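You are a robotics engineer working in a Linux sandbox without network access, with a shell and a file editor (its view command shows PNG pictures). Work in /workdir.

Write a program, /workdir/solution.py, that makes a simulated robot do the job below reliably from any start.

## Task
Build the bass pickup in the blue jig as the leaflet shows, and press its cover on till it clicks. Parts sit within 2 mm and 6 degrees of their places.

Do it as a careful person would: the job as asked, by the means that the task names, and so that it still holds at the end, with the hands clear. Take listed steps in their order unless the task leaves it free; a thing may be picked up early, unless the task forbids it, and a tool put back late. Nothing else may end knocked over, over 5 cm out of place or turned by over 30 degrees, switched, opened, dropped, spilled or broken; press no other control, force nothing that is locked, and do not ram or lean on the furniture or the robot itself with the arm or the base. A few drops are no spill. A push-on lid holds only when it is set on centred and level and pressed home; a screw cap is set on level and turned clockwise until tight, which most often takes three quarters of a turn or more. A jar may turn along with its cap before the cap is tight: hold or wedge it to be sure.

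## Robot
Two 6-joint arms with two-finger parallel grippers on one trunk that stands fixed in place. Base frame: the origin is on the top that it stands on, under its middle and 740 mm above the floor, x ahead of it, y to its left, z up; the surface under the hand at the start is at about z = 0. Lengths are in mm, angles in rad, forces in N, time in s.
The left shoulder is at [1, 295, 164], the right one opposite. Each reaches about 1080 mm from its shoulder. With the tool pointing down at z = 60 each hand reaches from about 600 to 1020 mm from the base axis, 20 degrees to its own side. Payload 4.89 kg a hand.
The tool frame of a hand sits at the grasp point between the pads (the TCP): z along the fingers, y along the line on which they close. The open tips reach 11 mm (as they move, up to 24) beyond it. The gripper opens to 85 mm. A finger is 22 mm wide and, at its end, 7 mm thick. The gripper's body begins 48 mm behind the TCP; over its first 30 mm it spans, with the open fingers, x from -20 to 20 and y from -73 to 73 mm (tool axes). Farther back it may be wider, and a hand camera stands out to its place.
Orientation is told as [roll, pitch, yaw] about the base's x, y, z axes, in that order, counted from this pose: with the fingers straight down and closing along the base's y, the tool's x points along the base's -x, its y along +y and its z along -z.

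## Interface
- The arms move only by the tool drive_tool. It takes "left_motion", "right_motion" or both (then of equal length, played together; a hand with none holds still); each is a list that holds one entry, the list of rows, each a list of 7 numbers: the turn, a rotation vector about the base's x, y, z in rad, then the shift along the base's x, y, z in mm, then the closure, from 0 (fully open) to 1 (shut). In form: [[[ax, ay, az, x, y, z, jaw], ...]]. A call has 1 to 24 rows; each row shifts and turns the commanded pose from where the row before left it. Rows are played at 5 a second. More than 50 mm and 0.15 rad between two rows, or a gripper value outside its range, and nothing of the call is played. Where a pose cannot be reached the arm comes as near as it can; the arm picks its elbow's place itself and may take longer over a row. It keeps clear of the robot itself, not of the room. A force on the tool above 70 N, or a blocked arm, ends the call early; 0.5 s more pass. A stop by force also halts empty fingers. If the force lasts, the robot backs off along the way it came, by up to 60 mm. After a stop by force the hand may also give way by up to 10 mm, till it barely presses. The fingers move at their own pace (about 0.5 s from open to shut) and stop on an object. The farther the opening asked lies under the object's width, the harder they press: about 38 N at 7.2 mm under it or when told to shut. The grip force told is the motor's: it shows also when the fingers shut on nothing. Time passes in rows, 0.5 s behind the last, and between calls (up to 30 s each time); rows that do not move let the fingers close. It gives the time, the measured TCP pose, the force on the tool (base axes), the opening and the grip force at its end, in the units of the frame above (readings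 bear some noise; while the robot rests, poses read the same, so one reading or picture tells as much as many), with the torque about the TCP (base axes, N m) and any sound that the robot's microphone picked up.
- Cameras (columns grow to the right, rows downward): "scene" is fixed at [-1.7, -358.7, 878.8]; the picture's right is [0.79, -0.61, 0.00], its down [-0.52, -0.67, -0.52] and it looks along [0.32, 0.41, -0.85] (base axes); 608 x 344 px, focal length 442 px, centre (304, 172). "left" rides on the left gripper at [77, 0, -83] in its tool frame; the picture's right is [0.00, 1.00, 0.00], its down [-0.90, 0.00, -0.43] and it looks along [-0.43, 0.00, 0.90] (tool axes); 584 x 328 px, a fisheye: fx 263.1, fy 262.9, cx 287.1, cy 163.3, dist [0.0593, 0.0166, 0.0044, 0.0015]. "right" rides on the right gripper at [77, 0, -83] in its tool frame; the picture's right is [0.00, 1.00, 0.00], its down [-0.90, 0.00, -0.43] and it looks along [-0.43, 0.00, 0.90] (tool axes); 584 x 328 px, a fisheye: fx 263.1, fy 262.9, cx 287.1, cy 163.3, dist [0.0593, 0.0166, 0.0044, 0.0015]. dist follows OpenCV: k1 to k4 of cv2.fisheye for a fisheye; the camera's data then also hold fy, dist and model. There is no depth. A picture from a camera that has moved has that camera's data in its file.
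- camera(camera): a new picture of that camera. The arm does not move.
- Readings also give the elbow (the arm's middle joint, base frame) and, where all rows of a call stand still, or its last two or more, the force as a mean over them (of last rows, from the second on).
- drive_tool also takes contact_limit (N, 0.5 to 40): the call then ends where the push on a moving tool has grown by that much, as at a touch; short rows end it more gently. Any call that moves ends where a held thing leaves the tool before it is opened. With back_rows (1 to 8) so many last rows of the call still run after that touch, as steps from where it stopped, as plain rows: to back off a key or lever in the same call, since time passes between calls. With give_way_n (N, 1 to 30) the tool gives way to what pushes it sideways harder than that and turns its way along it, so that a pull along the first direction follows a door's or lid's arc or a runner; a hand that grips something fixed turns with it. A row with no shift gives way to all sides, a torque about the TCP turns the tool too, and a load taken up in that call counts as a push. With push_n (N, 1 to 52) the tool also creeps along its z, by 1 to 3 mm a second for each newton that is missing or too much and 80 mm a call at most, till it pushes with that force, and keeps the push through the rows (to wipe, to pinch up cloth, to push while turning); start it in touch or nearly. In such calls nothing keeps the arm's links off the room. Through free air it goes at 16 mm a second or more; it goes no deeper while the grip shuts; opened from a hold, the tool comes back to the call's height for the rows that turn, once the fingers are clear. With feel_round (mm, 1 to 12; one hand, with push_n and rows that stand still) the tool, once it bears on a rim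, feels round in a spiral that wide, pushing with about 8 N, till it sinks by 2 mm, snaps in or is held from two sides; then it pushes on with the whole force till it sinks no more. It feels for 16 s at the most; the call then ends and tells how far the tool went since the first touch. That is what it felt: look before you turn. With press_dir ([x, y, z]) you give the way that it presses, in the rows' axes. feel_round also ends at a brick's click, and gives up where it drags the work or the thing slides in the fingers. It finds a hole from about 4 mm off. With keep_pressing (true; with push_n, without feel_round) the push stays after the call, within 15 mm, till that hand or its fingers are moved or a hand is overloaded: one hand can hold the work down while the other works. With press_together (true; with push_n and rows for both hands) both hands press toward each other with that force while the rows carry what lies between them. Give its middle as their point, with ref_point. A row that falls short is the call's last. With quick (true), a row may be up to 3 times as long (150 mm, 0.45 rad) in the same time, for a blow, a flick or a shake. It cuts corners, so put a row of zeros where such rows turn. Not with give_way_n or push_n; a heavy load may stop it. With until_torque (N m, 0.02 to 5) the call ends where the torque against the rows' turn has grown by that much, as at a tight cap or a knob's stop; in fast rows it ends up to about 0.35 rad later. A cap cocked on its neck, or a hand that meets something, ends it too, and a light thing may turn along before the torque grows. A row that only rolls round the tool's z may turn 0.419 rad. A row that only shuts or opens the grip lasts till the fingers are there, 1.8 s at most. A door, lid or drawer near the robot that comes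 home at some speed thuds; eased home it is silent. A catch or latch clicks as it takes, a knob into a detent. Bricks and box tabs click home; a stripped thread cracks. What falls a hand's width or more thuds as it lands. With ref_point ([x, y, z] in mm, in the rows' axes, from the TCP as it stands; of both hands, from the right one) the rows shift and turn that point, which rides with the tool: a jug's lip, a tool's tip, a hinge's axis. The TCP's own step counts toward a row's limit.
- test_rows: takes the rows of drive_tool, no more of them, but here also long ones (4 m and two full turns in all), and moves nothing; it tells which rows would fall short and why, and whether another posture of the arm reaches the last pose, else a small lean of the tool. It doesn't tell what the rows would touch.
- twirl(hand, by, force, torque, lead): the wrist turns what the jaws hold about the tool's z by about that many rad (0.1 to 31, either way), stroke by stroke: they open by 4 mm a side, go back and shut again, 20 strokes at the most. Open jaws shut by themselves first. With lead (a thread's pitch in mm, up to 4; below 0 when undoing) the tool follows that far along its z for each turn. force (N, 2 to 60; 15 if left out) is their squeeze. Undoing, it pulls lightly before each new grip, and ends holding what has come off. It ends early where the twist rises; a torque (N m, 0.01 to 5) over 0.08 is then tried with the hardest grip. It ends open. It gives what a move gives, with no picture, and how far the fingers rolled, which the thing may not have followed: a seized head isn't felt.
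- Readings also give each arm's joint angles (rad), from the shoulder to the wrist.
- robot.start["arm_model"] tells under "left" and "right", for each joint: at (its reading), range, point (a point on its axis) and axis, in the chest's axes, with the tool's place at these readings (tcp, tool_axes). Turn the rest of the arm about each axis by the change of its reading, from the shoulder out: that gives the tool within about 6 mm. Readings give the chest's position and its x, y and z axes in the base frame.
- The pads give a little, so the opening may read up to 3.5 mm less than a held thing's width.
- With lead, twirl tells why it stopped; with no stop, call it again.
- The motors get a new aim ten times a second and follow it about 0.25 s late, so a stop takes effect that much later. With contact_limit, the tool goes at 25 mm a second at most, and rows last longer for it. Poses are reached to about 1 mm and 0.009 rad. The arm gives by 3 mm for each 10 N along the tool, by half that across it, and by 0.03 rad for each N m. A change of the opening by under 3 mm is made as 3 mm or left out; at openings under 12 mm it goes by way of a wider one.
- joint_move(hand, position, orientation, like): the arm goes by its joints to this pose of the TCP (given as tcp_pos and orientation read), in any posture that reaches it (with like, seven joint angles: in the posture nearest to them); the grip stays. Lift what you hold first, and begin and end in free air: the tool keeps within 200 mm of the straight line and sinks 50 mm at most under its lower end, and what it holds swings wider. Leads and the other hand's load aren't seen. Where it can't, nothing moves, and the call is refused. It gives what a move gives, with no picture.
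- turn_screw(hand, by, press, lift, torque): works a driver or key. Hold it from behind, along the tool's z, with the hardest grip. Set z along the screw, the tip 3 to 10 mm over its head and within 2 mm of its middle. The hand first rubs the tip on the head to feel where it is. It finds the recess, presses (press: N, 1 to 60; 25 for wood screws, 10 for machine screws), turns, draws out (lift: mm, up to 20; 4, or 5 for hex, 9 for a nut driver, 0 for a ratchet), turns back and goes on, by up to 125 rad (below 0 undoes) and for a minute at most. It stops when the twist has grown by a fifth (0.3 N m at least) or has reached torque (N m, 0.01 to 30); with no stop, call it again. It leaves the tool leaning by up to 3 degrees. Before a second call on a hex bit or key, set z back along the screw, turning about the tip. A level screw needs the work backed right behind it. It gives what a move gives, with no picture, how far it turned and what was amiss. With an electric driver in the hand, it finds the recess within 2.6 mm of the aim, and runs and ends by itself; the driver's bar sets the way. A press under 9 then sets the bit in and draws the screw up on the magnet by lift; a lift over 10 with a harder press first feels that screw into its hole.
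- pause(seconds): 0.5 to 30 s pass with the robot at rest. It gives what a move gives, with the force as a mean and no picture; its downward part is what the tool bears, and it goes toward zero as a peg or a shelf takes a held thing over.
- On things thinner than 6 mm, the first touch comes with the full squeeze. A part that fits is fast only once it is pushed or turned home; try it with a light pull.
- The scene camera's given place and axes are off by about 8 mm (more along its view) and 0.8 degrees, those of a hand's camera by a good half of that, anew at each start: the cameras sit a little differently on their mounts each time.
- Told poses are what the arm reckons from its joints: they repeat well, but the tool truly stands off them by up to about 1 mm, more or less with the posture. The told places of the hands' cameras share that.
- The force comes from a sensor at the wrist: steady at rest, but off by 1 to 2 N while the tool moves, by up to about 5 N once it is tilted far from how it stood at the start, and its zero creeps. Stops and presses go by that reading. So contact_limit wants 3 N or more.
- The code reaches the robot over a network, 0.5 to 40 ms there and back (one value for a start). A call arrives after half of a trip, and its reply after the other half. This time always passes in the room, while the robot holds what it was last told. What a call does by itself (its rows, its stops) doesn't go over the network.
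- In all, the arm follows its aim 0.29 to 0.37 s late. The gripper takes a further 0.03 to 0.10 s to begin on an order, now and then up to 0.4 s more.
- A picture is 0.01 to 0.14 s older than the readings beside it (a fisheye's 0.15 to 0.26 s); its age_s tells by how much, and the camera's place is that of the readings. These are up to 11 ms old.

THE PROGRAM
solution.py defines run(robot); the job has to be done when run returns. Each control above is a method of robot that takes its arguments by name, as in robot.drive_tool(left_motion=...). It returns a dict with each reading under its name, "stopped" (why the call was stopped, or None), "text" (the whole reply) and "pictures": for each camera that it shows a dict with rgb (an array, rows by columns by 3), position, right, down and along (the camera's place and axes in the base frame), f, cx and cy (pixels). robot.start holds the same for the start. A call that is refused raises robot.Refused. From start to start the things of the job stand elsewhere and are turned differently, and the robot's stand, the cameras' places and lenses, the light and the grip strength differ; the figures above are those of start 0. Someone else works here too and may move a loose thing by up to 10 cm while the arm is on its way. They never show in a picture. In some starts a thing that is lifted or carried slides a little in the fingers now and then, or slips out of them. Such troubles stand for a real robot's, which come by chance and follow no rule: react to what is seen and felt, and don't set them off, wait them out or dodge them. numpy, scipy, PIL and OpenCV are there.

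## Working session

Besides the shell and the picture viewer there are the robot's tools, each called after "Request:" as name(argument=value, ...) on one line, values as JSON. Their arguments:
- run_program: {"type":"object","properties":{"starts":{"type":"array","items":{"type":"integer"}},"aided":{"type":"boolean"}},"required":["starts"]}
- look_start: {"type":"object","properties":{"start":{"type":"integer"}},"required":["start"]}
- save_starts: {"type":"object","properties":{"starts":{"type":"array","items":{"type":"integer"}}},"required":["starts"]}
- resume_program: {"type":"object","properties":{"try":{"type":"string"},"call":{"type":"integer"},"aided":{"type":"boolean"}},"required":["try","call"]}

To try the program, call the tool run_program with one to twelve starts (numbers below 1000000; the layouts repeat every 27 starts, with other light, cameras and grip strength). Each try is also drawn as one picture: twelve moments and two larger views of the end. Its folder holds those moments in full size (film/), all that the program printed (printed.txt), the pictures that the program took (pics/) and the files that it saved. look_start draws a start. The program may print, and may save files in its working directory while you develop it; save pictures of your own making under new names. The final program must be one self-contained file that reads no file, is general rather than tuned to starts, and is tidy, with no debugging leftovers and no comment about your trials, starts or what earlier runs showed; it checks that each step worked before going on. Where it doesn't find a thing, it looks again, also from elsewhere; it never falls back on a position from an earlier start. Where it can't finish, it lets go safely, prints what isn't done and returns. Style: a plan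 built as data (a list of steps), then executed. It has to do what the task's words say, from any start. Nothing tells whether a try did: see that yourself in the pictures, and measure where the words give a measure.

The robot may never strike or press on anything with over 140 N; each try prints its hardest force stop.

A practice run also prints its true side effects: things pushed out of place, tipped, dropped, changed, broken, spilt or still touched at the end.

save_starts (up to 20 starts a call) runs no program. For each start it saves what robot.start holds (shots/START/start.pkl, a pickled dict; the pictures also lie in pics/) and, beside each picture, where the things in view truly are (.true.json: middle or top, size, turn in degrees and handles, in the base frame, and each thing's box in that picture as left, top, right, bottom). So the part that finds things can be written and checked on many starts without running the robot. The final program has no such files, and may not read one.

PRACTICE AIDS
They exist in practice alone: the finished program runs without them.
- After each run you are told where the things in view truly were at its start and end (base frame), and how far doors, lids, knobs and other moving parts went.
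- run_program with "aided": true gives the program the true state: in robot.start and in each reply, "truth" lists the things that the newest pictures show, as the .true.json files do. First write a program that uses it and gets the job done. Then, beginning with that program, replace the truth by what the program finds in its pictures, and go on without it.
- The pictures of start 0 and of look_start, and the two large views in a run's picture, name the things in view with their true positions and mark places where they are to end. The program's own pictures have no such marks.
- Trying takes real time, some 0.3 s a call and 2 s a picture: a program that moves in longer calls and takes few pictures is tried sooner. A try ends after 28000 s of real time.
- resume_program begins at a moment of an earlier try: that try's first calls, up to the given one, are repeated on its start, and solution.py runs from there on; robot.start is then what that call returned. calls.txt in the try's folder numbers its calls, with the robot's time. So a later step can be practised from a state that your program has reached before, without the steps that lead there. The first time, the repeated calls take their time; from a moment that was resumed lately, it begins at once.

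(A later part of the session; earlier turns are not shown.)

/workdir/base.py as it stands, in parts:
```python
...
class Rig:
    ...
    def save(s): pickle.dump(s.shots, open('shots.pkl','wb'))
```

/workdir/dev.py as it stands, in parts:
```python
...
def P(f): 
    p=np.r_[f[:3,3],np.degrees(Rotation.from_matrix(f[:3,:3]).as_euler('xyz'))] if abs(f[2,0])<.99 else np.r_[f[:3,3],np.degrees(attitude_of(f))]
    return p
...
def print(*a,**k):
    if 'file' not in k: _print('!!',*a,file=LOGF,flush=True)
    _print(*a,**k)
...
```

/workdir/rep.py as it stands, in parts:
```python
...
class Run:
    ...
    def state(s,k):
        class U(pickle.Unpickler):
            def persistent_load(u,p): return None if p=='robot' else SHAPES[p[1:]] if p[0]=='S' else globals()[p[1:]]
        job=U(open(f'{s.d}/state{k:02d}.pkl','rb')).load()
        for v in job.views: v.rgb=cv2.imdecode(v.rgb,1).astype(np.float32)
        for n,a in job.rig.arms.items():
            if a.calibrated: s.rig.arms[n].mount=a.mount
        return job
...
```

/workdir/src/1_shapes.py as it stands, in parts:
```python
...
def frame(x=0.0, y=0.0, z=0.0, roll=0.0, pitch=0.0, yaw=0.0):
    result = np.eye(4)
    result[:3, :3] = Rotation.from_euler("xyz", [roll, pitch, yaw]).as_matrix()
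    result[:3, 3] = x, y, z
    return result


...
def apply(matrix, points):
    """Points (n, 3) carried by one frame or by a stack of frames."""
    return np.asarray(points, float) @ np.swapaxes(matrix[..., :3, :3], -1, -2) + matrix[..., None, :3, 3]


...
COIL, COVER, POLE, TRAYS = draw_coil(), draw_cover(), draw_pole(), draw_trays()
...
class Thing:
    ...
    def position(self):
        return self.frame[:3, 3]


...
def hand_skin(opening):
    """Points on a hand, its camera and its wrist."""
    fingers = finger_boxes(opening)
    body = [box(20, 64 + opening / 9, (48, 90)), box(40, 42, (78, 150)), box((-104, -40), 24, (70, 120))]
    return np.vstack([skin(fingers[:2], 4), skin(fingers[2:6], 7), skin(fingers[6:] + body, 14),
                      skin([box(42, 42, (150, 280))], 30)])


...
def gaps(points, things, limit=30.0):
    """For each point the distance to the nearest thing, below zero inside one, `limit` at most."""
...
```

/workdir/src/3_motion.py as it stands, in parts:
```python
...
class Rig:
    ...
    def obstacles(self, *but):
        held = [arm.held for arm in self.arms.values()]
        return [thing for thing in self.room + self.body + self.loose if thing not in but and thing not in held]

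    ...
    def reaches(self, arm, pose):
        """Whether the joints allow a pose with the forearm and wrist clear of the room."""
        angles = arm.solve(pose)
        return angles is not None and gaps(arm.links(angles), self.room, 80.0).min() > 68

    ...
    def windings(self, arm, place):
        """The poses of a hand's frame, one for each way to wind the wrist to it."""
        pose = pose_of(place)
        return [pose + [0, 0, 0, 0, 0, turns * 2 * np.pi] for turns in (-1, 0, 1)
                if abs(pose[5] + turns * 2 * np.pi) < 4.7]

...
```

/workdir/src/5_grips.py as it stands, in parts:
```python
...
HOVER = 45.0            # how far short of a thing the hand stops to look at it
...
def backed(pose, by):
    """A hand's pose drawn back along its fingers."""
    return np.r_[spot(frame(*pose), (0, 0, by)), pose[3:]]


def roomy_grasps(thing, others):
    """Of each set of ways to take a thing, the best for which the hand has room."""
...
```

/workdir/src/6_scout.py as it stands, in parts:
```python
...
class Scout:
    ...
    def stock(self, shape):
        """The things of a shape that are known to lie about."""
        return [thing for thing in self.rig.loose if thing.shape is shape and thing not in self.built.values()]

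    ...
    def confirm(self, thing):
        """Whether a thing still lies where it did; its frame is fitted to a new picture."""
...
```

```bash
cd /workdir && sed -n '/^== 0/,/^== 1/p' runs/016_start74/log.txt | cut -c1-200 | grep -v 'test:' | grep -E -A1 -B2 'n1 d \[0. 0. 0.\]|grasp|confirm' | grep -v '^--' | sed -n '1,14p;85,140p'; echo; sed -n '/^== 0/,$p' runs/016_start72/log.txt | cut -c1-200 | grep -v 'test:' | sed -n '7,62p'
```

```text
   #81 l n12 d [-60.74 -18.24   3.8 ]  -> [293.2 126.9 102.3] [   2  103 1893] F [ 0.1  0.2 -0.9] w 85.1  
   #84 l n23 d [220.42 259.91 -32.63]  -> [513.5 387.4  68.3] [-209   17 -688] F [ 0.3  0.1 -1. ] w 70.4  
 grasp left at [503.87 376.97   7.17  12.01  -1.11 140.6 ] cost 10.0 [506.69 379.83  25.96 -12.01   1.11 -39.4 ] 58.0 70.0 True
 confirm #85 baseplate True [503.73 375.03   7.42  12.03  -1.06 140.09] 0.98
   #86 l n1 d [ -3.1   -5.2  -18.82]  -> [510.  382.1  50.6] [-209   18 -696] F [ 0.7 -0.1 -0.4] w 70.4  
   #87 l n5 d [ -2.58  -2.82 -17.59] co=5 -> [507.7 379.2  32.7] [-209   18 -696] F [ 1.2  0.  -0.7] w 70.4  
   #88 l n7 d [-1.36 -1.42 -8.7 ] co=4.0 -> [507.  377.8  25. ] [-207   18 -696] F [0.5 0.4 2.3] w 70.4  
   #89 l n1 d [0. 0. 0.]  -> [508.1 378.4  29. ] [-203   16 -697] F [ 1.2  0.8 11.3] w 52.0  
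   #90 l n1 d [0. 0. 0.]  -> [507.9 378.3  29.8] [-203   17 -697] F [ 1.1  0.4 -1.2] w 70.0  
!! baseplate: the fingers missed the baseplate
 search baseplate [503.73 375.03   7.42] missing 0 [array([505.56, 376.72,   7.19,  11.1 ,  -1.2 , 139.93])]
   #103 l n18 d [ 34.06  80.27 -27.89]  -> [518.7 381.4  69.8] [-201   19 -697] F [ 0.6  0.1 -0.9] w 70.0  
 grasp left at [505.56 376.72   7.19  11.1   -1.2  139.93] cost 11.2 [512.84 375.43  25.91 -11.1    1.2  -40.07] 58.0 70.0 True
 confirm #104 baseplate True [505.4  376.65   7.25  11.1   -1.15 139.9 ] 0.98
   #240 r n15 d [  86.85  478.33 -139.81]  -> [401.9 193.4  74.5] [  -9 -241 1482] F [-0.3 -1.6 -0.4] w 70.0  
 grasp right at [403.48 208.11  14.82  -0.53 -13.71  84.94] cost 1.6 [402.96 204.06  31.54  -0.53 -13.71  84.94] 58.0 70.0 True
 confirm #241 baseplate True [403.92 210.46  15.48  -0.59 -13.78  85.22] 0.92
   #242 r n1 d [  0.95   7.03 -18.56]  -> [403.5 200.5  55.9] [  -9 -239 1488] F [-0.5 -1.2  0.1] w 70.0  
   #243 r n5 d [  0.29   4.25 -17.31] co=5 -> [403.4 204.6  38.8] [  -9 -241 1489] F [-0.7 -2.   0.1] w 70.0  
   #244 r n6 d [ 0.21  1.66 -6.8 ] co=4.0 -> [403.7 206.2  31.4] [  -9 -241 1489] F [-0.5 -1.7  0.2] w 70.0  
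   #245 r n1 d [0. 0. 0.]  -> [403.7 206.1  31.2] [  -7 -239 1489] F [-0.2 -1.4  0. ] w 58.0  
   #246 r n3 d [0. 0. 8.]  -> [403.6 206.1  39.9] [  -7 -239 1489] F [-0.2 -1.6 -1.6] w 58.0  

   #85 l n10 d [-42.96   6.1    3.69]  -> [253.2 101.1 106.8] [   -2   401 -2601] F [-0.3 -1.  -0.8] w 85.2  
   #88 l n24 d [95.53 84.89 -6.59]  -> [349.1 185.4  99.4] [ -2 496 627] F [-1.2 -0.1  0.2] w 85.2  
   #89 l n4 d [ 7.96  7.07 -0.55]  -> [356.4 192.4  99.2] [ -2 505 899] F [-1.4 -0.2  0.3] w 85.2  
   #92 l n13 d [-59.7  -17.57   3.33]  -> [297.7 175.3 102.7] [   5  101 1901] F [-0.3 -0.6 -0.1] w 85.2  
   #95 l n18 d [171.69 236.86 -32.55]  -> [468.6 411.8  70. ] [   7   -7 -220] F [-1.1 -1.2 -0.4] w 70.4  
 grasp left at [449.58 416.82   7.89  -0.29   0.16 167.27] cost 7.9 [469.03 412.34  25.16   0.29  -0.16 -12.73] 58.0 70.0 True
 confirm #96 baseplate True [449.9  416.91   7.86  -0.3    0.16 167.65] 0.93
   #97 l n1 d [  0.5    0.39 -19.98]  -> [468.7 412.6  50.1] [   7   -7 -220] F [-0.9 -0.4  0.5] w 70.4  
   #98 l n5 d [  0.24   0.03 -17.99] co=5 -> [469.5 412.4  32. ] [   7   -7 -220] F [-1.2 -0.9 -0.4] w 70.4  
   #99 l n6 d [-0.02  0.07 -6.96] co=4.0 -> [469.2 412.2  25.3] [   7   -5 -211] F [-0.3 -0.4  0.1] w 70.4  
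   #100 l n1 d [0. 0. 0.]  -> [469.  412.2  25.4] [   7   -5 -211] F [ 0.2 -0.6  0.6] w 58.0  
   #101 l n3 d [0. 0. 8.]  -> [469.5 411.6  33.6] [   7   -5 -211] F [-0.6 -0.7 -2.5] w 58.0  
   #102 l n3 d [ 0.  0. 32.]  -> [469.1 411.9  65.7] [   2    2 -211] F [-0.7 -0.5 -2.2] w 58.0  
   #104 l n16 d [-158.35 -296.45    6.76]  -> [311.  116.7  72.7] [   -3     0 -1569] F [-0.2 -1.  -1.5] w 58.0  
 sight #105 grip [-19.91   0.21 -17.11   0.02   0.07  -0.  ] ag 0.83 jig [310.79 135.63   0.02  -0.     0.   -89.76] 0.03 off seat [-1.53  0.63 27.35 -0.17  0.1  -0.19]
   #107 l n15 d [ 57.43  18.47 128.27]  -> [368.5 134.3 200.9] [  3 255   4] F [-0.3  0.  -1.7] w 58.0  
   #110 l n5 d [-50.07   0.11 -50.13]  -> [318.4 134.7 150.7] [  2 255   2] F [-0.3 -0.2 -1.3] w 58.0  
   #113 l n5 d [99.98 -0.04 -0.07]  -> [418.9 134.2 150.6] [ -2 248   0] F [-0.4 -0.4 -0.9] w 58.0  
   #116 l n6 d [-50.13 120.14  29.96]  -> [368.  254.8 180.8] [ -1 250   0] F [ 0.  -0.2 -1.4] w 58.0  
   #119 l n15 d [ -57.   -148.1  -108.94]  -> [311.4 105.7  71.9] [    0     2 -1564] F [-0.4 -0.5 -1.6] w 58.0  
   #121 l n3 d [ 9.  9. 18.]  -> [320.4 114.9  89.7] [    0     2 -1564] F [-1.1 -1.3 -1.9] w 58.0  
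 slide? [0.36 0.93] [-20.36   0.32 -17.52   0.03   1.09   0.12] taken [-20.36   0.32 -17.52   0.03   1.09   0.12]
 sight #122 grip [-20.36   0.32 -17.52   0.03   1.09   0.12] ag 0.93 jig [311.36 126.47  -0.     0.     0.   -89.7 ] 0.0 off seat [-9.67  9.49 43.86  0.04  1.22  0.18]
!! baseplate: the jig has been moved out of reach
   #123 l n3 d [ 0.  0. 25.]  -> [320.  115.1 114.3] [    0     4 -1564] F [-0.5 -0.5 -2.2] w 58.0  
   #125 l n6 d [-130.89   -0.37  -48.81]  -> [189.8 115.1  65.7] [   -4   -21 -1571] F [ 0.  -0.7 -1.6] w 58.0  
   #126 l n8 d [ -0.12  -0.05 -41.94] co=4.0 -> [189.3 114.8  24.2] [   -4   -21 -1571] F [-0.3  0.1 -1.4] w 58.0  
   #127 l n16 d [  0.03   0.04 -10.09] co=3 -> [189.5 115.   19.5] [   -2   -21 -1571] F [-0.3  0.  -0.5] w 58.0 STOP 
   #128 l n2 d [0. 0. 0.]  -> [189.5 115.   19.4] [   -2   -19 -1571] F [-0.5 -0.3 -0.2] w 66.4  
   #129 l n3 d [ 0.02  0.23 12.  ]  -> [189.3 114.9  31.3] [   -2   -21 -1571] F [-0.8 -1.  -1.1] w 66.4  
   #130 l n1 d [ 0.  0. 18.]  -> [189.  115.   49.8] [   -2   -21 -1571] F [-0.6 -1.  -1. ] w 66.4  
 set_down [189.28 115.06  49.53  -0.1   -1.15 -90.05]
   #131 l n23 d [125.62 169.94 450.47]  -> [315.6 285.7 500. ] [-2 -2 -2] F [-0.7 -0.7 -0.7] w 66.4  
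   #132 r n7 d [   0.      0.   -284.97]  -> [ 313.4 -284.3  216.1] [ 2 -2  0] F [-0.3 -0.2  0.2] w 85.2  
   #134 r n14 d [-124.5   419.79 -151.12]  -> [189.  135.2  64.5] [    3     2 -1572] F [ 0.  -0.6  0.2] w 70.0  
 grasp right at [189.86 135.02   0.     0.     0.   -90.02] cost 10.0 [189.86 135.02  19.21   0.     0.   -90.02] 58.0 70.0 True
 confirm #135 baseplate True [189.82 134.72  -0.09  -0.     0.05 -90.15] 0.94
   #136 r n1 d [  0.22  -0.39 -20.17]  -> [189.1 134.7  44.6] [    3     0 -1572] F [ 0.2 -0.4  0.4] w 70.0  
   #137 r n5 d [  0.22   0.01 -18.14] co=5 -> [189.6 134.8  26.4] [    3     2 -1572] F [ 0.2 -0.8  0.1] w 70.0  
   #138 r n8 d [ 0.07 -0.02 -9.08] co=4.0 -> [189.6 134.5  17.6] [    3     2 -1572] F [ 0.3 -0.4  0.5] w 70.0  
   #139 r n1 d [0. 0. 0.]  -> [190.  135.6  21. ] [    7    -2 -1572] F [-2.  -2.1  8.1] w 56.8  
   #140 r n3 d [0. 0. 8.]  -> [189.5 135.   25.5] [    0    -2 -1572] F [-0.3 -0.1  0.1] w 50.4 stopped in row 3 (right hand): the held thing left the tool; the commanded pose is now the measured one 
!! baseplate: the baseplate slipped out of the fingers
   #141 r n3 d [ 0.  0. 25.]  -> [189.4 134.6  50.9] [    0     0 -1572] F [-0.5 -0.5 -0.4] w 50.4  
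   #143 r n17 d [23.88 -0.63 47.16]  -> [213.5 134.6  97.2] [  0 253  -2] F [ 0.3 -0.6 -0.4] w 85.2  
   #147 r n8 d [34.12 72.91  0.17]  -> [247.8 208.4  97.7] [ -2 251 786] F [ 0.2 -0.7  0.2] w 85.2  
   #150 r n19 d [ -37.93 -162.34    0.02]  -> [210.5  46.7  97.9] [    0   251 -1567] F [-0.2 -0.6 -0.9] w 85.2  
   #153 r n14 d [123.43  88.56  -0.04]  -> [334.2 135.2  97.5] [  0 249  -2] F [ 0.6 -0.5 -0.6] w 85.2  
   #156 r n14 d [-143.93 -144.27    0.08]  -> [189.5  -8.9  97.6] [   -2   249 -1573] F [-0.5 -0.6 -0.3] w 85.2  
   #159 r n14 d [-36.27 143.74   0.05]  -> [154.  135.4  97.4] [ -4 249   0] F [ 0.6 -1.1 -0.4] w 85.2  
   #163 r n8 d [ 73.97 127.67   0.11]  -> [227.4 263.1  97.4] [  0 250 784] F [ 0.6 -0.4  0. ] w 85.2  
 search baseplate [189.5  134.12   4.42] missing 0 [array([194.35, 135.16,  -0.68,  -0.07,  -0.14,  89.69])]
   #166 r n10 d [ -33.21 -127.51  -34.14]  -> [194.3 135.8  63. ] [   2   -3 1564] F [0.2 0.  0.5] w 70.4  
 grasp right at [194.35 135.16  -0.68  -0.07  -0.14  89.69] cost 10.0 [194.33 135.12  18.53  -0.07  -0.14  89.69] 58.0 70.0 True
 confirm #167 baseplate True [194.39 136.05  -0.74  -0.06  -0.11  89.74] 0.96
   #168 r n1 d [  0.05   0.72 -19.9 ]  -> [193.4 136.7  43.4] [   2   -3 1564] F [ 0.  -0.4  0.3] w 70.4  
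```

```bash
cd /workdir && python - <<'E'
from PIL import Image
import glob,numpy as np
fs=['runs/016_start72/o096_confirm.jpg','runs/016_start72/o105_sight.jpg','runs/016_start72/o122_sight.jpg','runs/016_start74/o085_confirm.jpg']+sorted(glob.glob('runs/016_start74/o2[0-4]*confirm.jpg'))[-2:]
print(fs)
ims=[Image.open(f).resize((876,492)) for f in fs]
M=Image.new('RGB',(876*2,492*3))
for k,i in enumerate(ims): M.paste(i,(876*(k%2),492*(k//2)))
M.save('v/a.png')
E
sed -n '/^== 0/,/^== 1/p' runs/016_start74/log.txt | cut -c1-200 | grep -v 'test:' | grep -B12 -A16 'slipped' | tail -32
```

```text
['runs/016_start72/o096_confirm.jpg', 'runs/016_start72/o105_sight.jpg', 'runs/016_start72/o122_sight.jpg', 'runs/016_start74/o085_confirm.jpg', 'runs/016_start74/o217_confirm.jpg', 'runs/016_start74/o241_confirm.jpg']
   #213 l n14 d [ -54.   -124.6     0.74]  -> [471.5 340.2  97.5] [   -2   246 -3137] F [-1.5  0.5 -0.4] w 84.8  
 search baseplate [506.11 376.1    6.63] missing 0 [array([504.46, 373.15,   7.25,  10.99,  -0.15, 140.68])]
   #216 l n11 d [ 31.42  49.59 -27.78]  -> [503.  389.8  69.8] [ 192   -6 2456] F [ 0.3  0.1 -0.5] w 70.0  
 grasp left at [504.46 373.15   7.25  10.99  -0.15 140.68] cost 10.8 [497.54 383.56  26.14  10.99  -0.15 140.68] 58.0 70.0 True
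 confirm #217 baseplate True [504.38 373.38   7.14  10.98  -0.11 140.63] 0.96
   #218 l n1 d [ -2.54  -2.57 -19.6 ]  -> [500.6 386.7  50.5] [ 192   -6 2456] F [ 0.4 -0.3 -0.6] w 70.0  
   #219 l n5 d [ -2.23  -2.4  -17.65] co=5 -> [498.2 384.1  32. ] [ 192   -6 2456] F [ 0.4  0.2 -0.7] w 70.0  
   #220 l n7 d [-1.07 -1.1  -8.57] co=4.0 -> [497.  383.4  24.7] [ 193    2 2457] F [ 0.2 -0.1  1.9] w 70.0  
   #221 l n1 d [0. 0. 0.]  -> [497.3 383.7  26.3] [ 185    0 2456] F [1.8 0.6 4.8] w 57.6  
   #222 l n3 d [0. 0. 8.]  -> [497.2 383.5  31.6] [ 192   -4 2457] F [ 0.6  0.  -2.3] w 57.6  
   #223 l n3 d [ 0.  0. 32.]  -> [496.6 383.3  64.3] [ 192   -4 2457] F [ 0.4 -0.5 -2.8] w 57.6  
   #225 l n20 d [-182.09 -290.74    9.72]  -> [369.9 180.9 129.8] [  59    2 1314] F [-0.1  0.5 -0.1] w 48.8 stopped in row 12 (left hand): the held thing left the tool; the commanded pose is now the 
!! baseplate: the baseplate slipped out of the fingers
   #226 l n3 d [ 0.  0. 25.]  -> [369.9 181.  155.2] [  59    0 1314] F [-0.2  0.3 -0.7] w 48.8  
   #228 l n14 d [ 20.25 -11.01 -34.57]  -> [390.2 170.3 120.2] [  2 250   3] F [ 1.1  0.1 -0.4] w 85.1  
   #231 l n14 d [-4.77 88.92  0.05]  -> [385.9 259.  120.5] [   0  255 1573] F [ 0.1 -0.5 -1.3] w 85.1  
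   #234 l n24 d [   0.61 -178.85   -0.04]  -> [386.   79.3 120. ] [    0   248 -1571] F [-0.9  0.6  0.3] w 85.1  
   #235 l n1 d [0. 0. 0.]  -> [386.   79.3 120. ] [    0   250 -1571] F [-1.2  0.4  0.5] w 85.1  
 search baseplate [365.73 169.54 110.38] missing 0 [array([403.48, 208.11,  14.82,  -0.53, -13.71,  84.94])]
   #237 l n24 d [-71.11 205.23 379.75]  -> [314.1 285.8 499.3] [ 1 -4  0] F [-0.6  0.1 -0.8] w 85.1  
   #238 r n7 d [   0.      0.   -284.85]  -> [ 314.4 -284.7  215.2] [0 4 2] F [-0.1 -0.3  0.3] w 85.1  
   #240 r n15 d [  86.85  478.33 -139.81]  -> [401.9 193.4  74.5] [  -9 -241 1482] F [-0.3 -1.6 -0.4] w 70.0  
 grasp right at [403.48 208.11  14.82  -0.53 -13.71  84.94] cost 1.6 [402.96 204.06  31.54  -0.53 -13.71  84.94] 58.0 70.0 True
 confirm #241 baseplate True [403.92 210.46  15.48  -0.59 -13.78  85.22] 0.92
   #242 r n1 d [  0.95   7.03 -18.56]  -> [403.5 200.5  55.9] [  -9 -239 1488] F [-0.5 -1.2  0.1] w 70.0  
   #243 r n5 d [  0.29   4.25 -17.31] co=5 -> [403.4 204.6  38.8] [  -9 -241 1489] F [-0.7 -2.   0.1] w 70.0  
   #244 r n6 d [ 0.21  1.66 -6.8 ] co=4.0 -> [403.7 206.2  31.4] [  -9 -241 1489] F [-0.5 -1.7  0.2] w 70.0  
   #245 r n1 d [0. 0. 0.]  -> [403.7 206.1  31.2] [  -7 -239 1489] F [-0.2 -1.4  0. ] w 58.0  
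   #246 r n3 d [0. 0. 8.]  -> [403.6 206.1  39.9] [  -7 -239 1489] F [-0.2 -1.6 -1.6] w 58.0  
```

View /workdir/v/a.png

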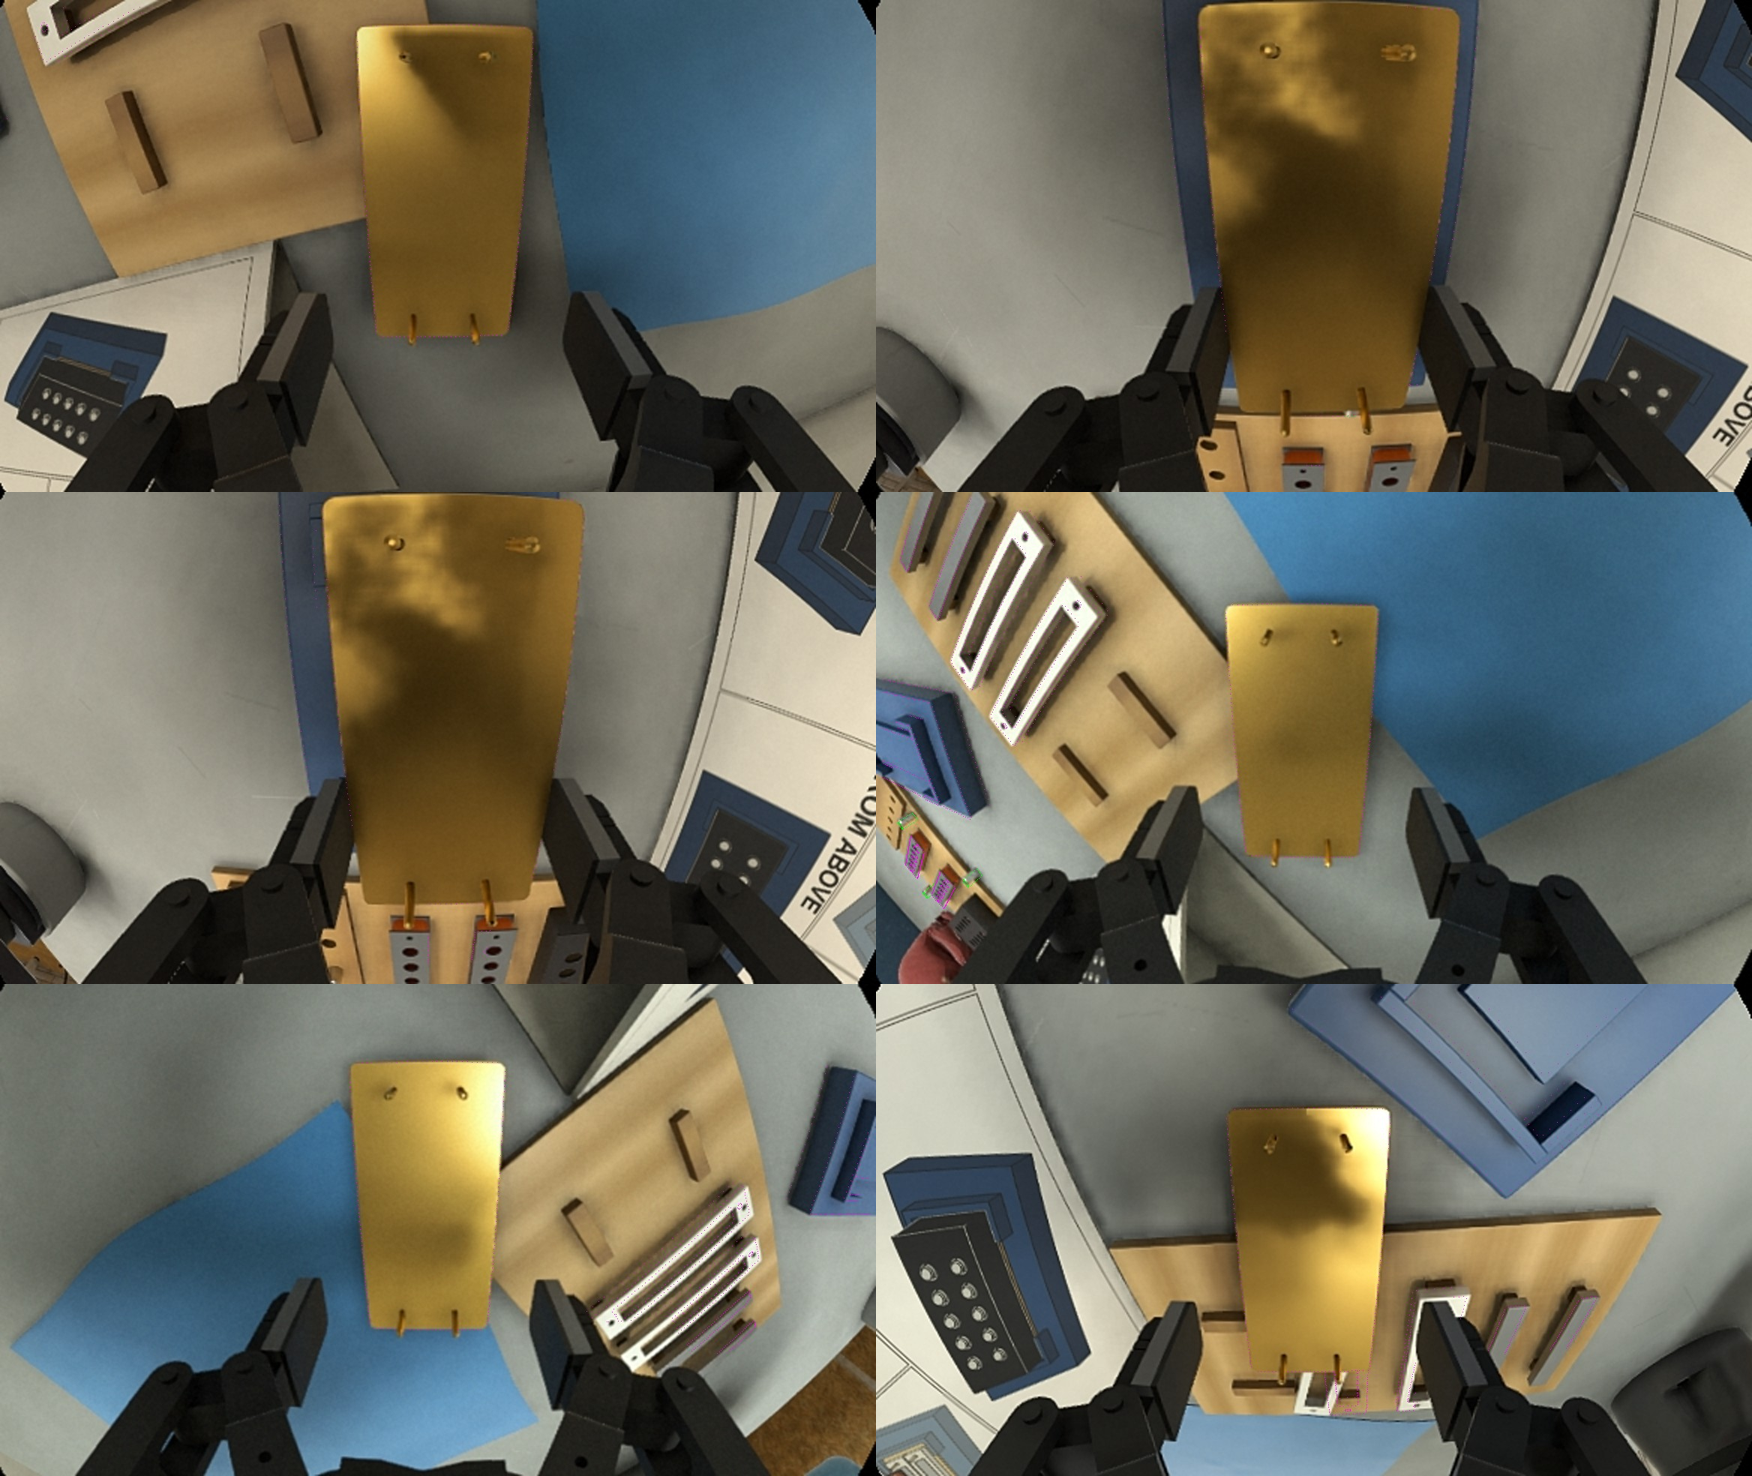

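```bash
cd /workdir && sed -n '/^== 15/,/^== 16/p' runs/016_start58/log.txt | grep -v '^   #' | cut -c1-200; for p in "68 15" "74 2" "77 14" "68 16" "75 16"; do set -- $p; echo; sed -n "/^== $2 /,/^== $(($2+1)) /p" runs/016_start$1/log.txt | grep -v '^   #' | grep -v -E 'sight|insert|gauge|test:' | cut -c1-200; done
```

```text
== 15 near pole piece 4 after call 571 t=875.5 cpu=205
 grasp right at [ 261.73 -169.49    4.75   90.     90.  ] cost 27.4 [ 261.73 -169.49   27.65    0.      0.     90.  ] 9.5 20.5 False
 confirm #574 pole piece True [ 261.73 -169.49    4.75   90.     90.  ] 0.38
 set_down [ 364.91 -125.88   57.56    0.03    0.04  -90.3 ]
 inspect True [ 365.03 -124.24    4.75   90.     87.99]
 grasp right at [ 365.03 -124.24    4.75   90.     87.99] cost 27.4 [ 365.03 -124.24   27.65    0.      0.     87.99] 9.5 20.5 False
 confirm #597 pole piece True [ 365.03 -124.42    4.75   90.     90.  ] 0.64
 set_down [ 364.81 -126.26   57.87   -0.05   -0.12  -90.04]
 inspect True [ 364.83 -125.43    4.75   90.     84.27]
 grasp right at [ 364.83 -125.43    4.75   90.     84.27] cost 27.4 [ 364.83 -125.43   27.65    0.      0.     84.27] 9.5 20.5 False
 confirm #620 pole piece True [ 364.83 -125.58    4.75   90.     92.01] 0.28
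 set_down [ 364.85 -125.64   58.19   -0.09   -0.16  -90.12]
 inspect True [ 362.7  -125.44    4.75   90.     87.99]
 grasp right at [ 362.7  -125.44    4.75   90.     87.99] cost 27.4 [ 362.7  -125.44   27.65    0.      0.     87.99] 9.5 20.5 False
 confirm #643 pole piece True [ 362.7  -125.44    4.75   90.     90.  ] 0.74
 set_down [ 364.92 -125.3    58.29    0.08   -0.08  -90.24]
 inspect True [ 367.53 -124.53    4.75   90.     87.99]
 grasp right at [ 367.53 -124.53    4.75   90.     87.99] cost 16.2 [ 366.75 -146.67   21.63    0.     63.03  -92.01] 9.5 20.5 False
 confirm #667 pole piece True [ 367.53 -124.36    4.75   90.     87.99] 0.34
!! near pole piece 4: the pole piece slipped out of the fingers
 inspect True [ 436.19 -110.99    4.75   90.     22.73]
 search pole piece [ 389.34 -126.17   58.53] missing 0 [array([ 436.19, -110.99,    4.75,   90.  ,   22.73])]
 grasp right at [ 436.19 -110.99    4.75   90.     22.73] cost 27.4 [ 436.19 -110.99   27.65    0.      0.     22.73] 9.5 20.5 False
 confirm #695 pole piece True [ 435.34 -108.97    4.75   90.     24.45] 0.39
 set_down [ 364.56 -125.7    58.68    0.     -0.16  -90.12]
 inspect True [ 366.27 -125.89    4.75   90.     90.  ]
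 grasp right at [ 366.27 -125.89    4.75   90.     90.  ] cost 16.2 [ 366.27 -148.04   21.63    0.     63.03  -90.  ] 9.5 20.5 False
 confirm #718 pole piece True [ 366.27 -125.89    4.75   90.     90.  ] 0.51
 set_down [ 380.58 -110.1    62.29   -0.07  -26.91 -135.04]
 grasp right at [ 365.28 -126.39    9.5     0.      0.   -135.11] cost 0.9 [ 365.28 -126.39   38.4     0.      0.   -135.  ] 9.5 20.5 True
 confirm #734 pole piece True [ 364.28 -125.72    9.5     0.      0.      0.  ] 0.69
 gauge shift [0.15 0.01 0.02 0.01 0.22 0.  ]
 sight #743 grip [  0.38   0.24 -28.58   0.01   0.11   0.  ] ag 0.18 jig [ 326.64  -35.79   -0.06   -0.01    0.03 -164.79] 0.75 off seat [ 25.15 -29.09  41.42   0.32   0.43 179.22]
 sight #746 grip [  0.38   0.24 -28.58   0.01   0.11   0.  ] ag 0.32 jig [ 326.86  -35.84   -0.04   -0.02    0.03 -165.01] 0.76 off seat [ -0.71  -0.3   20.27  -0.01  -0.09 179.95]
 insert True (0, 0) err [ 3.39 -1.8   7.47] [-0.01  0.54  0.46] lowest 0.0
 seat #758 True [ 0. -0.  0. -0.  0.  0.] [0.26 0.5 ]
== 16 near pole piece 5 after call 758 t=1219.2 cpu=245

== 15 near pole piece 4 after call 459 t=764.4 cpu=171
 grasp right at [213.91 -95.97  18.53   0.    18.91 140.73] cost 11.1 [207.75 -90.94  44.23   0.    17.19 140.73] 9.5 20.5 False
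 confirm #462 pole piece False [213.91 -95.97  18.53   0.    18.91 140.73] 0.06
!! near pole piece 4: the pole piece is no longer where it was
 inspect True [214.23 -97.65  17.5    0.     0.     0.  ]
 search pole piece [213.91 -95.97  18.53] missing 0 [array([214.23, -97.65,  17.5 ,   0.  ,   0.  ,   0.  ])]
 grasp right at [214.23 -97.65  17.5    0.     0.     0.  ] cost 0.9 [214.23 -97.65  46.4    0.     0.    90.  ] 9.5 20.5 True
 confirm #482 pole piece True [214.23 -97.47  17.5    0.     0.     0.  ] 0.56
 seat #503 False [ 0. -0.  0. -0.  0. -0.] [0.45 2.5 ]
 tamp True [-0.02]
== 16 near pole piece 5 after call 507 t=842.9 cpu=177

== 2 near spacer after call 293 t=528.3 cpu=164
 grasp right at [391.12 290.88  14.53  -0.04  -0.17  90.02] cost 0.7 [391.11 290.81  40.25  -0.04  -0.17  90.02] 24.0 36.0 True
 confirm #296 spacer False [390.92 294.55  14.5   -0.04  -0.11  89.19] 0.33
!! near spacer: the spacer is no longer where it was
 search spacer [390.92 294.55  14.5 ] missing 0 [array([402.87, 292.48,  13.97, -14.21,   3.35,  77.05])]
 grasp right at [402.87 292.48  13.97 -14.21   3.35  77.05] cost 2.2 [ 397.04  295.31   38.87   14.21   -3.35 -102.95] 24.0 36.0 True
 confirm #310 spacer True [403.23 291.89  14.07 -14.22   3.28  76.99] 0.88
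 tamp True [0.96]
 seat #335 True [ 0.02 -0.2  -0.    0.    0.   -0.04] 0.98
== 3 far magnet after call 335 t=601.5 cpu=166

== 14 near pole piece 3 after call 444 t=665.2 cpu=198
 grasp right at [ 197.69 -198.93    9.5     0.      0.      0.  ] cost 2.8 [ 199.89 -193.62   37.82    0.     11.46   67.5 ] 9.5 20.5 True
 confirm #447 pole piece False [ 197.69 -198.93    9.5     0.      0.      0.  ] 0.26
!! near pole piece 3: the pole piece is no longer where it was
 inspect True [ 197.87 -198.08    9.5     0.      0.      0.  ]
 search pole piece [ 197.69 -198.93    9.5 ] missing 0 [array([ 197.87, -198.08,    9.5 ,    0.  ,    0.  ,    0.  ])]
 grasp right at [ 197.87 -198.08    9.5     0.      0.      0.  ] cost 2.8 [ 197.87 -192.34   37.82    0.     11.46   90.  ] 9.5 20.5 True
 confirm #466 pole piece True [ 197.69 -198.25    9.5     0.      0.      0.  ] 0.38
 seat #488 False [-0.  0.  0. -0.  0. -0.] [0.31 2.5 ]
 tamp True [-0.12]
== 15 near pole piece 4 after call 492 t=738.1 cpu=203

== 16 near pole piece 5 after call 507 t=842.9 cpu=177
 grasp right at [ 375.58 -170.65    4.75   90.     84.27] cost 31.8 [ 376.19 -164.57   27.88    0.    -17.19  -95.73] 9.5 20.5 False
 confirm #511 pole piece True [ 375.26 -170.65    4.75   90.     86.28] 0.47
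 set_down [314.7   80.37  59.5    0.08   0.16 -88.66]
 inspect True [314.88  84.47   4.75  90.    92.01]
 grasp right at [314.88  84.47   4.75  90.    92.01] cost 16.2 [315.66  62.33  21.63  -0.    63.03 -87.99] 9.5 20.5 False
 confirm #534 pole piece True [314.88  84.47   4.75  90.    92.01] 0.41
 set_down [292.24  81.35  60.23  -0.08 -27.17   1.47]
 grasp right at [315.64  82.64   9.5    0.     0.     1.43] cost 0.9 [315.64  82.64  38.4    0.     0.     0.  ] 9.5 20.5 True
 confirm #551 pole piece True [316.64  83.81   9.5    0.     0.     0.  ] 0.56
 seat #573 True [ 0. -0.  0. -0.  0. -0.] [ 0.35 -2.  ]
== 17 cover after call 573 t=975.2 cpu=198

== 16 near pole piece 5 after call 513 t=866.3 cpu=184
 grasp right at [280.41 -15.94   4.75  90.    93.72] cost 27.4 [280.41 -15.94  27.65   0.     0.    93.72] 9.5 20.5 False
 confirm #516 pole piece True [280.91 -16.12   4.75  90.    93.72] 0.67
 set_down [189.51  -5.5   58.02  -0.08   0.    89.88]
 inspect True [194.1   -5.57   4.75  90.    92.01]
 grasp right at [194.1   -5.57   4.75  90.    92.01] cost 17.6 [193.34  16.15  23.46   0.    57.3   92.01] 9.5 20.5 False
 confirm #542 pole piece True [194.95  -5.57   4.75  90.    90.  ] 0.55
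 set_down [239.69  29.99  59.8   -0.2  -32.71  90.12]
 grasp right at [239.87  54.85   9.5    0.     0.    89.96] cost 0.9 [239.87  54.85  38.4    0.     0.    90.  ] 9.5 20.5 True
 confirm #558 pole piece True [239.55  54.35   9.5    0.     0.     0.  ] 0.82
 seat #579 True [ 0. -0.  0.  0.  0.  0.] [0.43 1.5 ]
== 17 cover after call 579 t=973.5 cpu=194
```

```bash
cd /workdir && sed -n '/^== 15/,/^== 16/p' runs/016_start58/log.txt | cut -c1-230 | sed -n '10,42p'; sed -n '/^== 15/,/^== 16/p' runs/016_start58/log.txt | cut -c1-260 | tail -16; sed -n '1,/^== 0/p' runs/016_start58/log.txt | grep -v '#' | head -8
```

```text
   #580 r n3 d [ 0.  0. 32.]  -> [ 261.1 -169.7   67.8] [   5   -2 1571] F [ 0.4  0.5 -1.9] w 9.2  
   #582 r n24 d [102.74  43.51  27.53]  -> [ 365.  -125.4   95.1] [    0     2 -1571] F [-0.2 -0.3 -1.2] w 9.2  
   #583 r n3 d [  0.     0.   -19.76]  -> [ 364.7 -125.4   75.4] [    0     2 -1569] F [ 0.6 -0.6 -1.6] w 9.2  
   #584 r n9 d [ -0.1   -0.17 -42.05] co=4.0 -> [ 365.1 -125.2   32.7] [    0     2 -1569] F [ 0.7 -0.1 -1. ] w 9.2  
   #585 r n16 d [-0.22 -0.23 -9.84] co=3 -> [ 365.2 -125.1   27.5] [    0     2 -1569] F [ 1.1  0.1 -0.6] w 9.2 STOP 
   #586 r n2 d [0. 0. 0.]  -> [ 365.2 -125.1   27.4] [    0     1 -1578] F [ 0.4 -0.5 -0.9] w 17.2  
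   #587 r n3 d [-0.   -0.01 12.  ]  -> [ 365.6 -126.    39.8] [    0     1 -1578] F [ 0.7  0.3 -1.7] w 17.2  
   #588 r n1 d [ 0.  0. 18.]  -> [ 364.8 -126.2   57.5] [    2     1 -1578] F [ 0.2  0.4 -1.9] w 17.2  
 set_down [ 364.91 -125.88   57.56    0.03    0.04  -90.3 ]
   #590 r n14 d [33.72  0.93 12.2 ]  -> [ 398.4 -124.5   69.7] [   3 -101    2] F [ 0.5 -0.2 -1. ] w 85.3  
   #593 r n14 d [-33.3   33.32   0.02]  -> [365.4 -91.   69. ] [  -3  -96 1571] F [-0.5 -0.4 -1.5] w 85.3  
 inspect True [ 365.03 -124.24    4.75   90.     87.99]
   #596 r n3 d [ -0.27 -32.9    3.12]  -> [ 365.  -123.3   72.4] [   2    2 1532] F [ 0.2  0.7 -0.9] w 20.4  
 grasp right at [ 365.03 -124.24    4.75   90.     87.99] cost 27.4 [ 365.03 -124.24   27.65    0.      0.     87.99] 9.5 20.5 False
 confirm #597 pole piece True [ 365.03 -124.42    4.75   90.     90.  ] 0.64
   #598 r n1 d [  0.23  -0.47 -19.93]  -> [ 364.8 -124.4   52.7] [   4    2 1532] F [ 0.1 -0.7 -1.1] w 20.4  
   #599 r n5 d [  0.13  -0.01 -18.02] co=5 -> [ 365.3 -124.    34.8] [   1    2 1541] F [ 0.8  1.  -0.7] w 20.4  
   #600 r n6 d [-0.02 -0.13 -7.05] co=4.0 -> [ 365.2 -124.1   27.9] [   1    2 1541] F [-0.6 -0.6 -1.1] w 20.4  
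   #601 r n1 d [0. 0. 0.]  -> [ 365.2 -124.1   27.9] [   1    2 1541] F [-0.3 -0.6 -1.5] w 9.2  
   #602 r n3 d [0. 0. 8.]  -> [ 365.2 -124.1   35.7] [   1    2 1541] F [ 0.6 -0.1 -1.2] w 9.2  
   #603 r n3 d [ 0.  0. 32.]  -> [ 364.8 -124.1   67.9] [   3    2 1541] F [ 0.6  0.1 -0.9] w 9.2  
   #605 r n24 d [-0.72 -1.87 27.2 ]  -> [ 364.9 -126.5   94.7] [   -2    -3 -1573] F [ 0.3  0.7 -1.6] w 9.2  
   #606 r n3 d [  0.     0.   -19.08]  -> [ 364.8 -126.9   76.6] [   -2    -3 -1571] F [ 0.3  0.  -0.9] w 9.2  
   #607 r n9 d [ -0.13   0.26 -42.2 ] co=4.0 -> [ 365.1 -126.4   33.4] [   -2    -3 -1571] F [ 1.   0.5 -1.2] w 9.2  
   #608 r n16 d [-0.22  0.11 -9.84] co=3 -> [ 365.  -126.2   28. ] [   -2    -3 -1571] F [0.6 0.6 0.3] w 9.2 STOP 
   #609 r n2 d [0. 0. 0.]  -> [ 365.  -126.2   27.9] [   -2    -3 -1571] F [0.5 0.6 0.2] w 18.1  
   #610 r n3 d [ 0.01  0.01 12.  ]  -> [ 365.1 -126.4   40. ] [   -2    -3 -1571] F [ 0.7  0.1 -1.4] w 18.1  
   #611 r n1 d [ 0.  0. 18.]  -> [ 364.9 -126.4   57.6] [    0    -3 -1571] F [ 0.3 -0.2 -1.3] w 18.1  
 set_down [ 364.81 -126.26   57.87   -0.05   -0.12  -90.04]
   #613 r n14 d [33.62  0.3  11.89]  -> [ 398.5 -126.8   69.4] [  2 -94  -9] F [ 0.8  0.  -0.3] w 85.3  
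   #616 r n14 d [-33.39  33.71   0.11]  -> [365.2 -92.7  69.4] [   2 -103 1566] F [ 0.1 -0.5 -0.8] w 85.3  
 inspect True [ 364.83 -125.43    4.75   90.     84.27]
   #619 r n4 d [ -0.27 -32.87   3.  ]  -> [ 365.3 -125.5   72.4] [   2   -2 1473] F [ 0.1  0.2 -0.6] w 20.4  
   #745 r n5 d [ -0.29   0.1  -13.83] co=6 -> [305.8 -29.1  94.7] [  0  -4 262] F [-0.3 -0.7 -1.1] w 9.7  
 sight #746 grip [  0.38   0.24 -28.58   0.01   0.11   0.  ] ag 0.32 jig [ 326.86  -35.84   -0.04   -0.02    0.03 -165.01] 0.76 off seat [ -0.71  -0.3   20.27  -0.01  -0.09 179.95]
   #747 r n2 d [ 0.06 -0.26 -2.25]  -> [305.7 -29.5  92.3] [  0  -4 262] F [ 0.6 -0.5 -1. ] w 9.7  
   #748 r n5 d [-0.14 -0.02 -1.64] co=4.0 -> [305.7 -29.4  90.1] [  0  -4 262] F [ 0.2  0.5 -1.1] w 9.7  
   #749 r n13 d [-0.14 -0.05 -4.43] co=5 -> [305.6 -29.4  88.1] [  0  -4 262] F [ 0.7 -0.1  0.2] w 9.7 STOP 
   #750 r n3 d [0. 0. 0.] pu=7 fe=3.5 pr=[0, 0, -1] -> [301.4 -28.8  82.2] [ -2   7 271] F [ 0.2 -0.8  0.2] w 9.2 stopped in row 3 (right hand): it sank and bears again, or is held from two sides; the commanded pose is now the measured one ['the right tool wen
   #751 r n10 d [ 0.    0.   -8.77] co=5 -> [301.5 -28.8  82.3] [  0   7 271] F [ 0.3 -0.7 -0.1] w 9.2 STOP 
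   #752 r n10 d [ 0.    0.   -8.77] co=8 -> [301.4 -28.8  82.1] [  0   7 271] F [ 0.  -0.5 -0.2] w 9.2 STOP 
   #753 r n10 d [ 0.    0.   -8.67] co=11 -> [301.5 -28.7  81.9] [  0   7 271] F [ 0.4 -0.4  0.7] w 9.2 STOP 
 insert True (0, 0) err [ 3.39 -1.8   7.47] [-0.01  0.54  0.46] lowest 0.0
   #754 r n2 d [0. 0. 0.]  -> [301.4 -28.7  81.9] [  0   7 271] F [ 0.4 -0.3 -0.4] w 17.2  
   #755 r n3 d [ 0.08  0.04 12.  ]  -> [301.7 -28.5  93.8] [  0   7 271] F [ 0.6 -0.2 -1.1] w 17.2  
   #756 r n1 d [ 0.  0. 18.]  -> [301.7 -28.6 112.1] [  0   7 271] F [-0.3 -0.3 -0.6] w 17.2  
   #757 r n3 d [ 0.  0. 20.]  -> [301.6 -28.4 131.6] [  0   7 271] F [-0.5  0.1 -0.9] w 84.8  
 seat #758 True [ 0. -0.  0. -0.  0.  0.] [0.26 0.5 ]
== 16 near pole piece 5 after call 758 t=1219.2 cpu=245
 inspect True [ 303.7  -368.17    4.75   90.     91.72]
 inspect True [ 329.55 -399.49    9.5     0.      0.      0.  ]
 inspect True [ 387.05 -369.67    9.5     0.      0.      0.  ]
 inspect True [ 261.73 -169.49    4.75   90.     90.  ]
mount [-0.66  2.09 -1.15  0.21 -0.08 -0.02]
   jig [ 326.    -35.59    0.03   -0.      0.   -165.09]
   cloth [0. 0. 0. 0. 0. 0.]
   cover [ 467.15 -270.99    7.7    -0.49   -0.11   89.96]
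```

```bash
cd /workdir && cat > t38.py <<'E'
from rep import *
R=Run('016_start58'); job=R.state(15); rig=job.rig; arm=job.arm
pole=[t for t in job.stock(POLE) if abs(t.position[0]-261.7)<2][0]
print(P(rig.bench.frame))
for x,y,b in ((365.03,-124.24,87.99),(367.53,-124.53,87.99),(362.7,-125.44,87.99)):
    pole.frame=frame(x,y,4.75,yaw=np.radians(b))@frame(pitch=np.pi/2)
    G=sorted(roomy_grasps(pole,rig.obstacles(pole)),key=lambda g:g.cost)
    print(x,y,[(round(g.cost,1),P(g.hand)[3:].round(),[ (rig.reaches(arm,p),rig.reaches(arm,backed(p,HOVER))) for p in rig.windings(arm,g.hand)]) for g in G[:3]])
    h=frame(x-.8,y-22.1,21.63,0,np.radians(63.03),np.radians(-92))
    for o in rig.obstacles(pole):
        g=gaps(apply(h,hand_skin(20.5)),[o]).min()
        if g<15: print('   ',o.shape.name,o.position,g)
E
python t38.py
```

```text
[364.49 -65.77  -0.    -0.     0.    -0.11]
365.03 -124.24 [(np.float64(16.2), array([  0.,  63., -92.]), [(False, np.True_), (False, False)]), (np.float64(17.6), array([  0.,  57., -92.]), [(False, np.True_), (False, False)]), (np.float64(27.4), array([  0.,   0., -92.]), [(np.True_, np.True_), (False, False)])]
    trays [364.49 -65.77  -0.  ] 9.351971268084352
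    bench [364.49 -65.77  -0.  ] 0.8047227653551308
    cover [ 467.15 -270.99    7.7 ] 10.735960619748349
367.53 -124.53 [(np.float64(16.2), array([  0.,  63., -92.]), [(np.True_, np.True_), (False, False)]), (np.float64(17.6), array([  0.,  57., -92.]), [(np.True_, np.True_), (False, False)]), (np.float64(27.4), array([  0.,   0., -92.]), [(np.True_, np.True_), (False, False)])]
    trays [364.49 -65.77  -0.  ] 9.228155829585454
    bench [364.49 -65.77  -0.  ] 0.8047232641597636
    cover [ 467.15 -270.99    7.7 ] 8.31507492697243
362.7 -125.44 [(np.float64(16.2), array([  0.,  63., -92.]), [(False, np.True_), (False, False)]), (np.float64(17.6), array([  0.,  57., -92.]), [(False, np.True_), (False, False)]), (np.float64(27.4), array([ 0.,  0., 88.]), [(np.True_, np.True_)])]
    trays [364.49 -65.77  -0.  ] 8.879413172451114
    bench [364.49 -65.77  -0.  ] 0.8047199757735712
    cover [ 467.15 -270.99    7.7 ] 13.018814032009235
```

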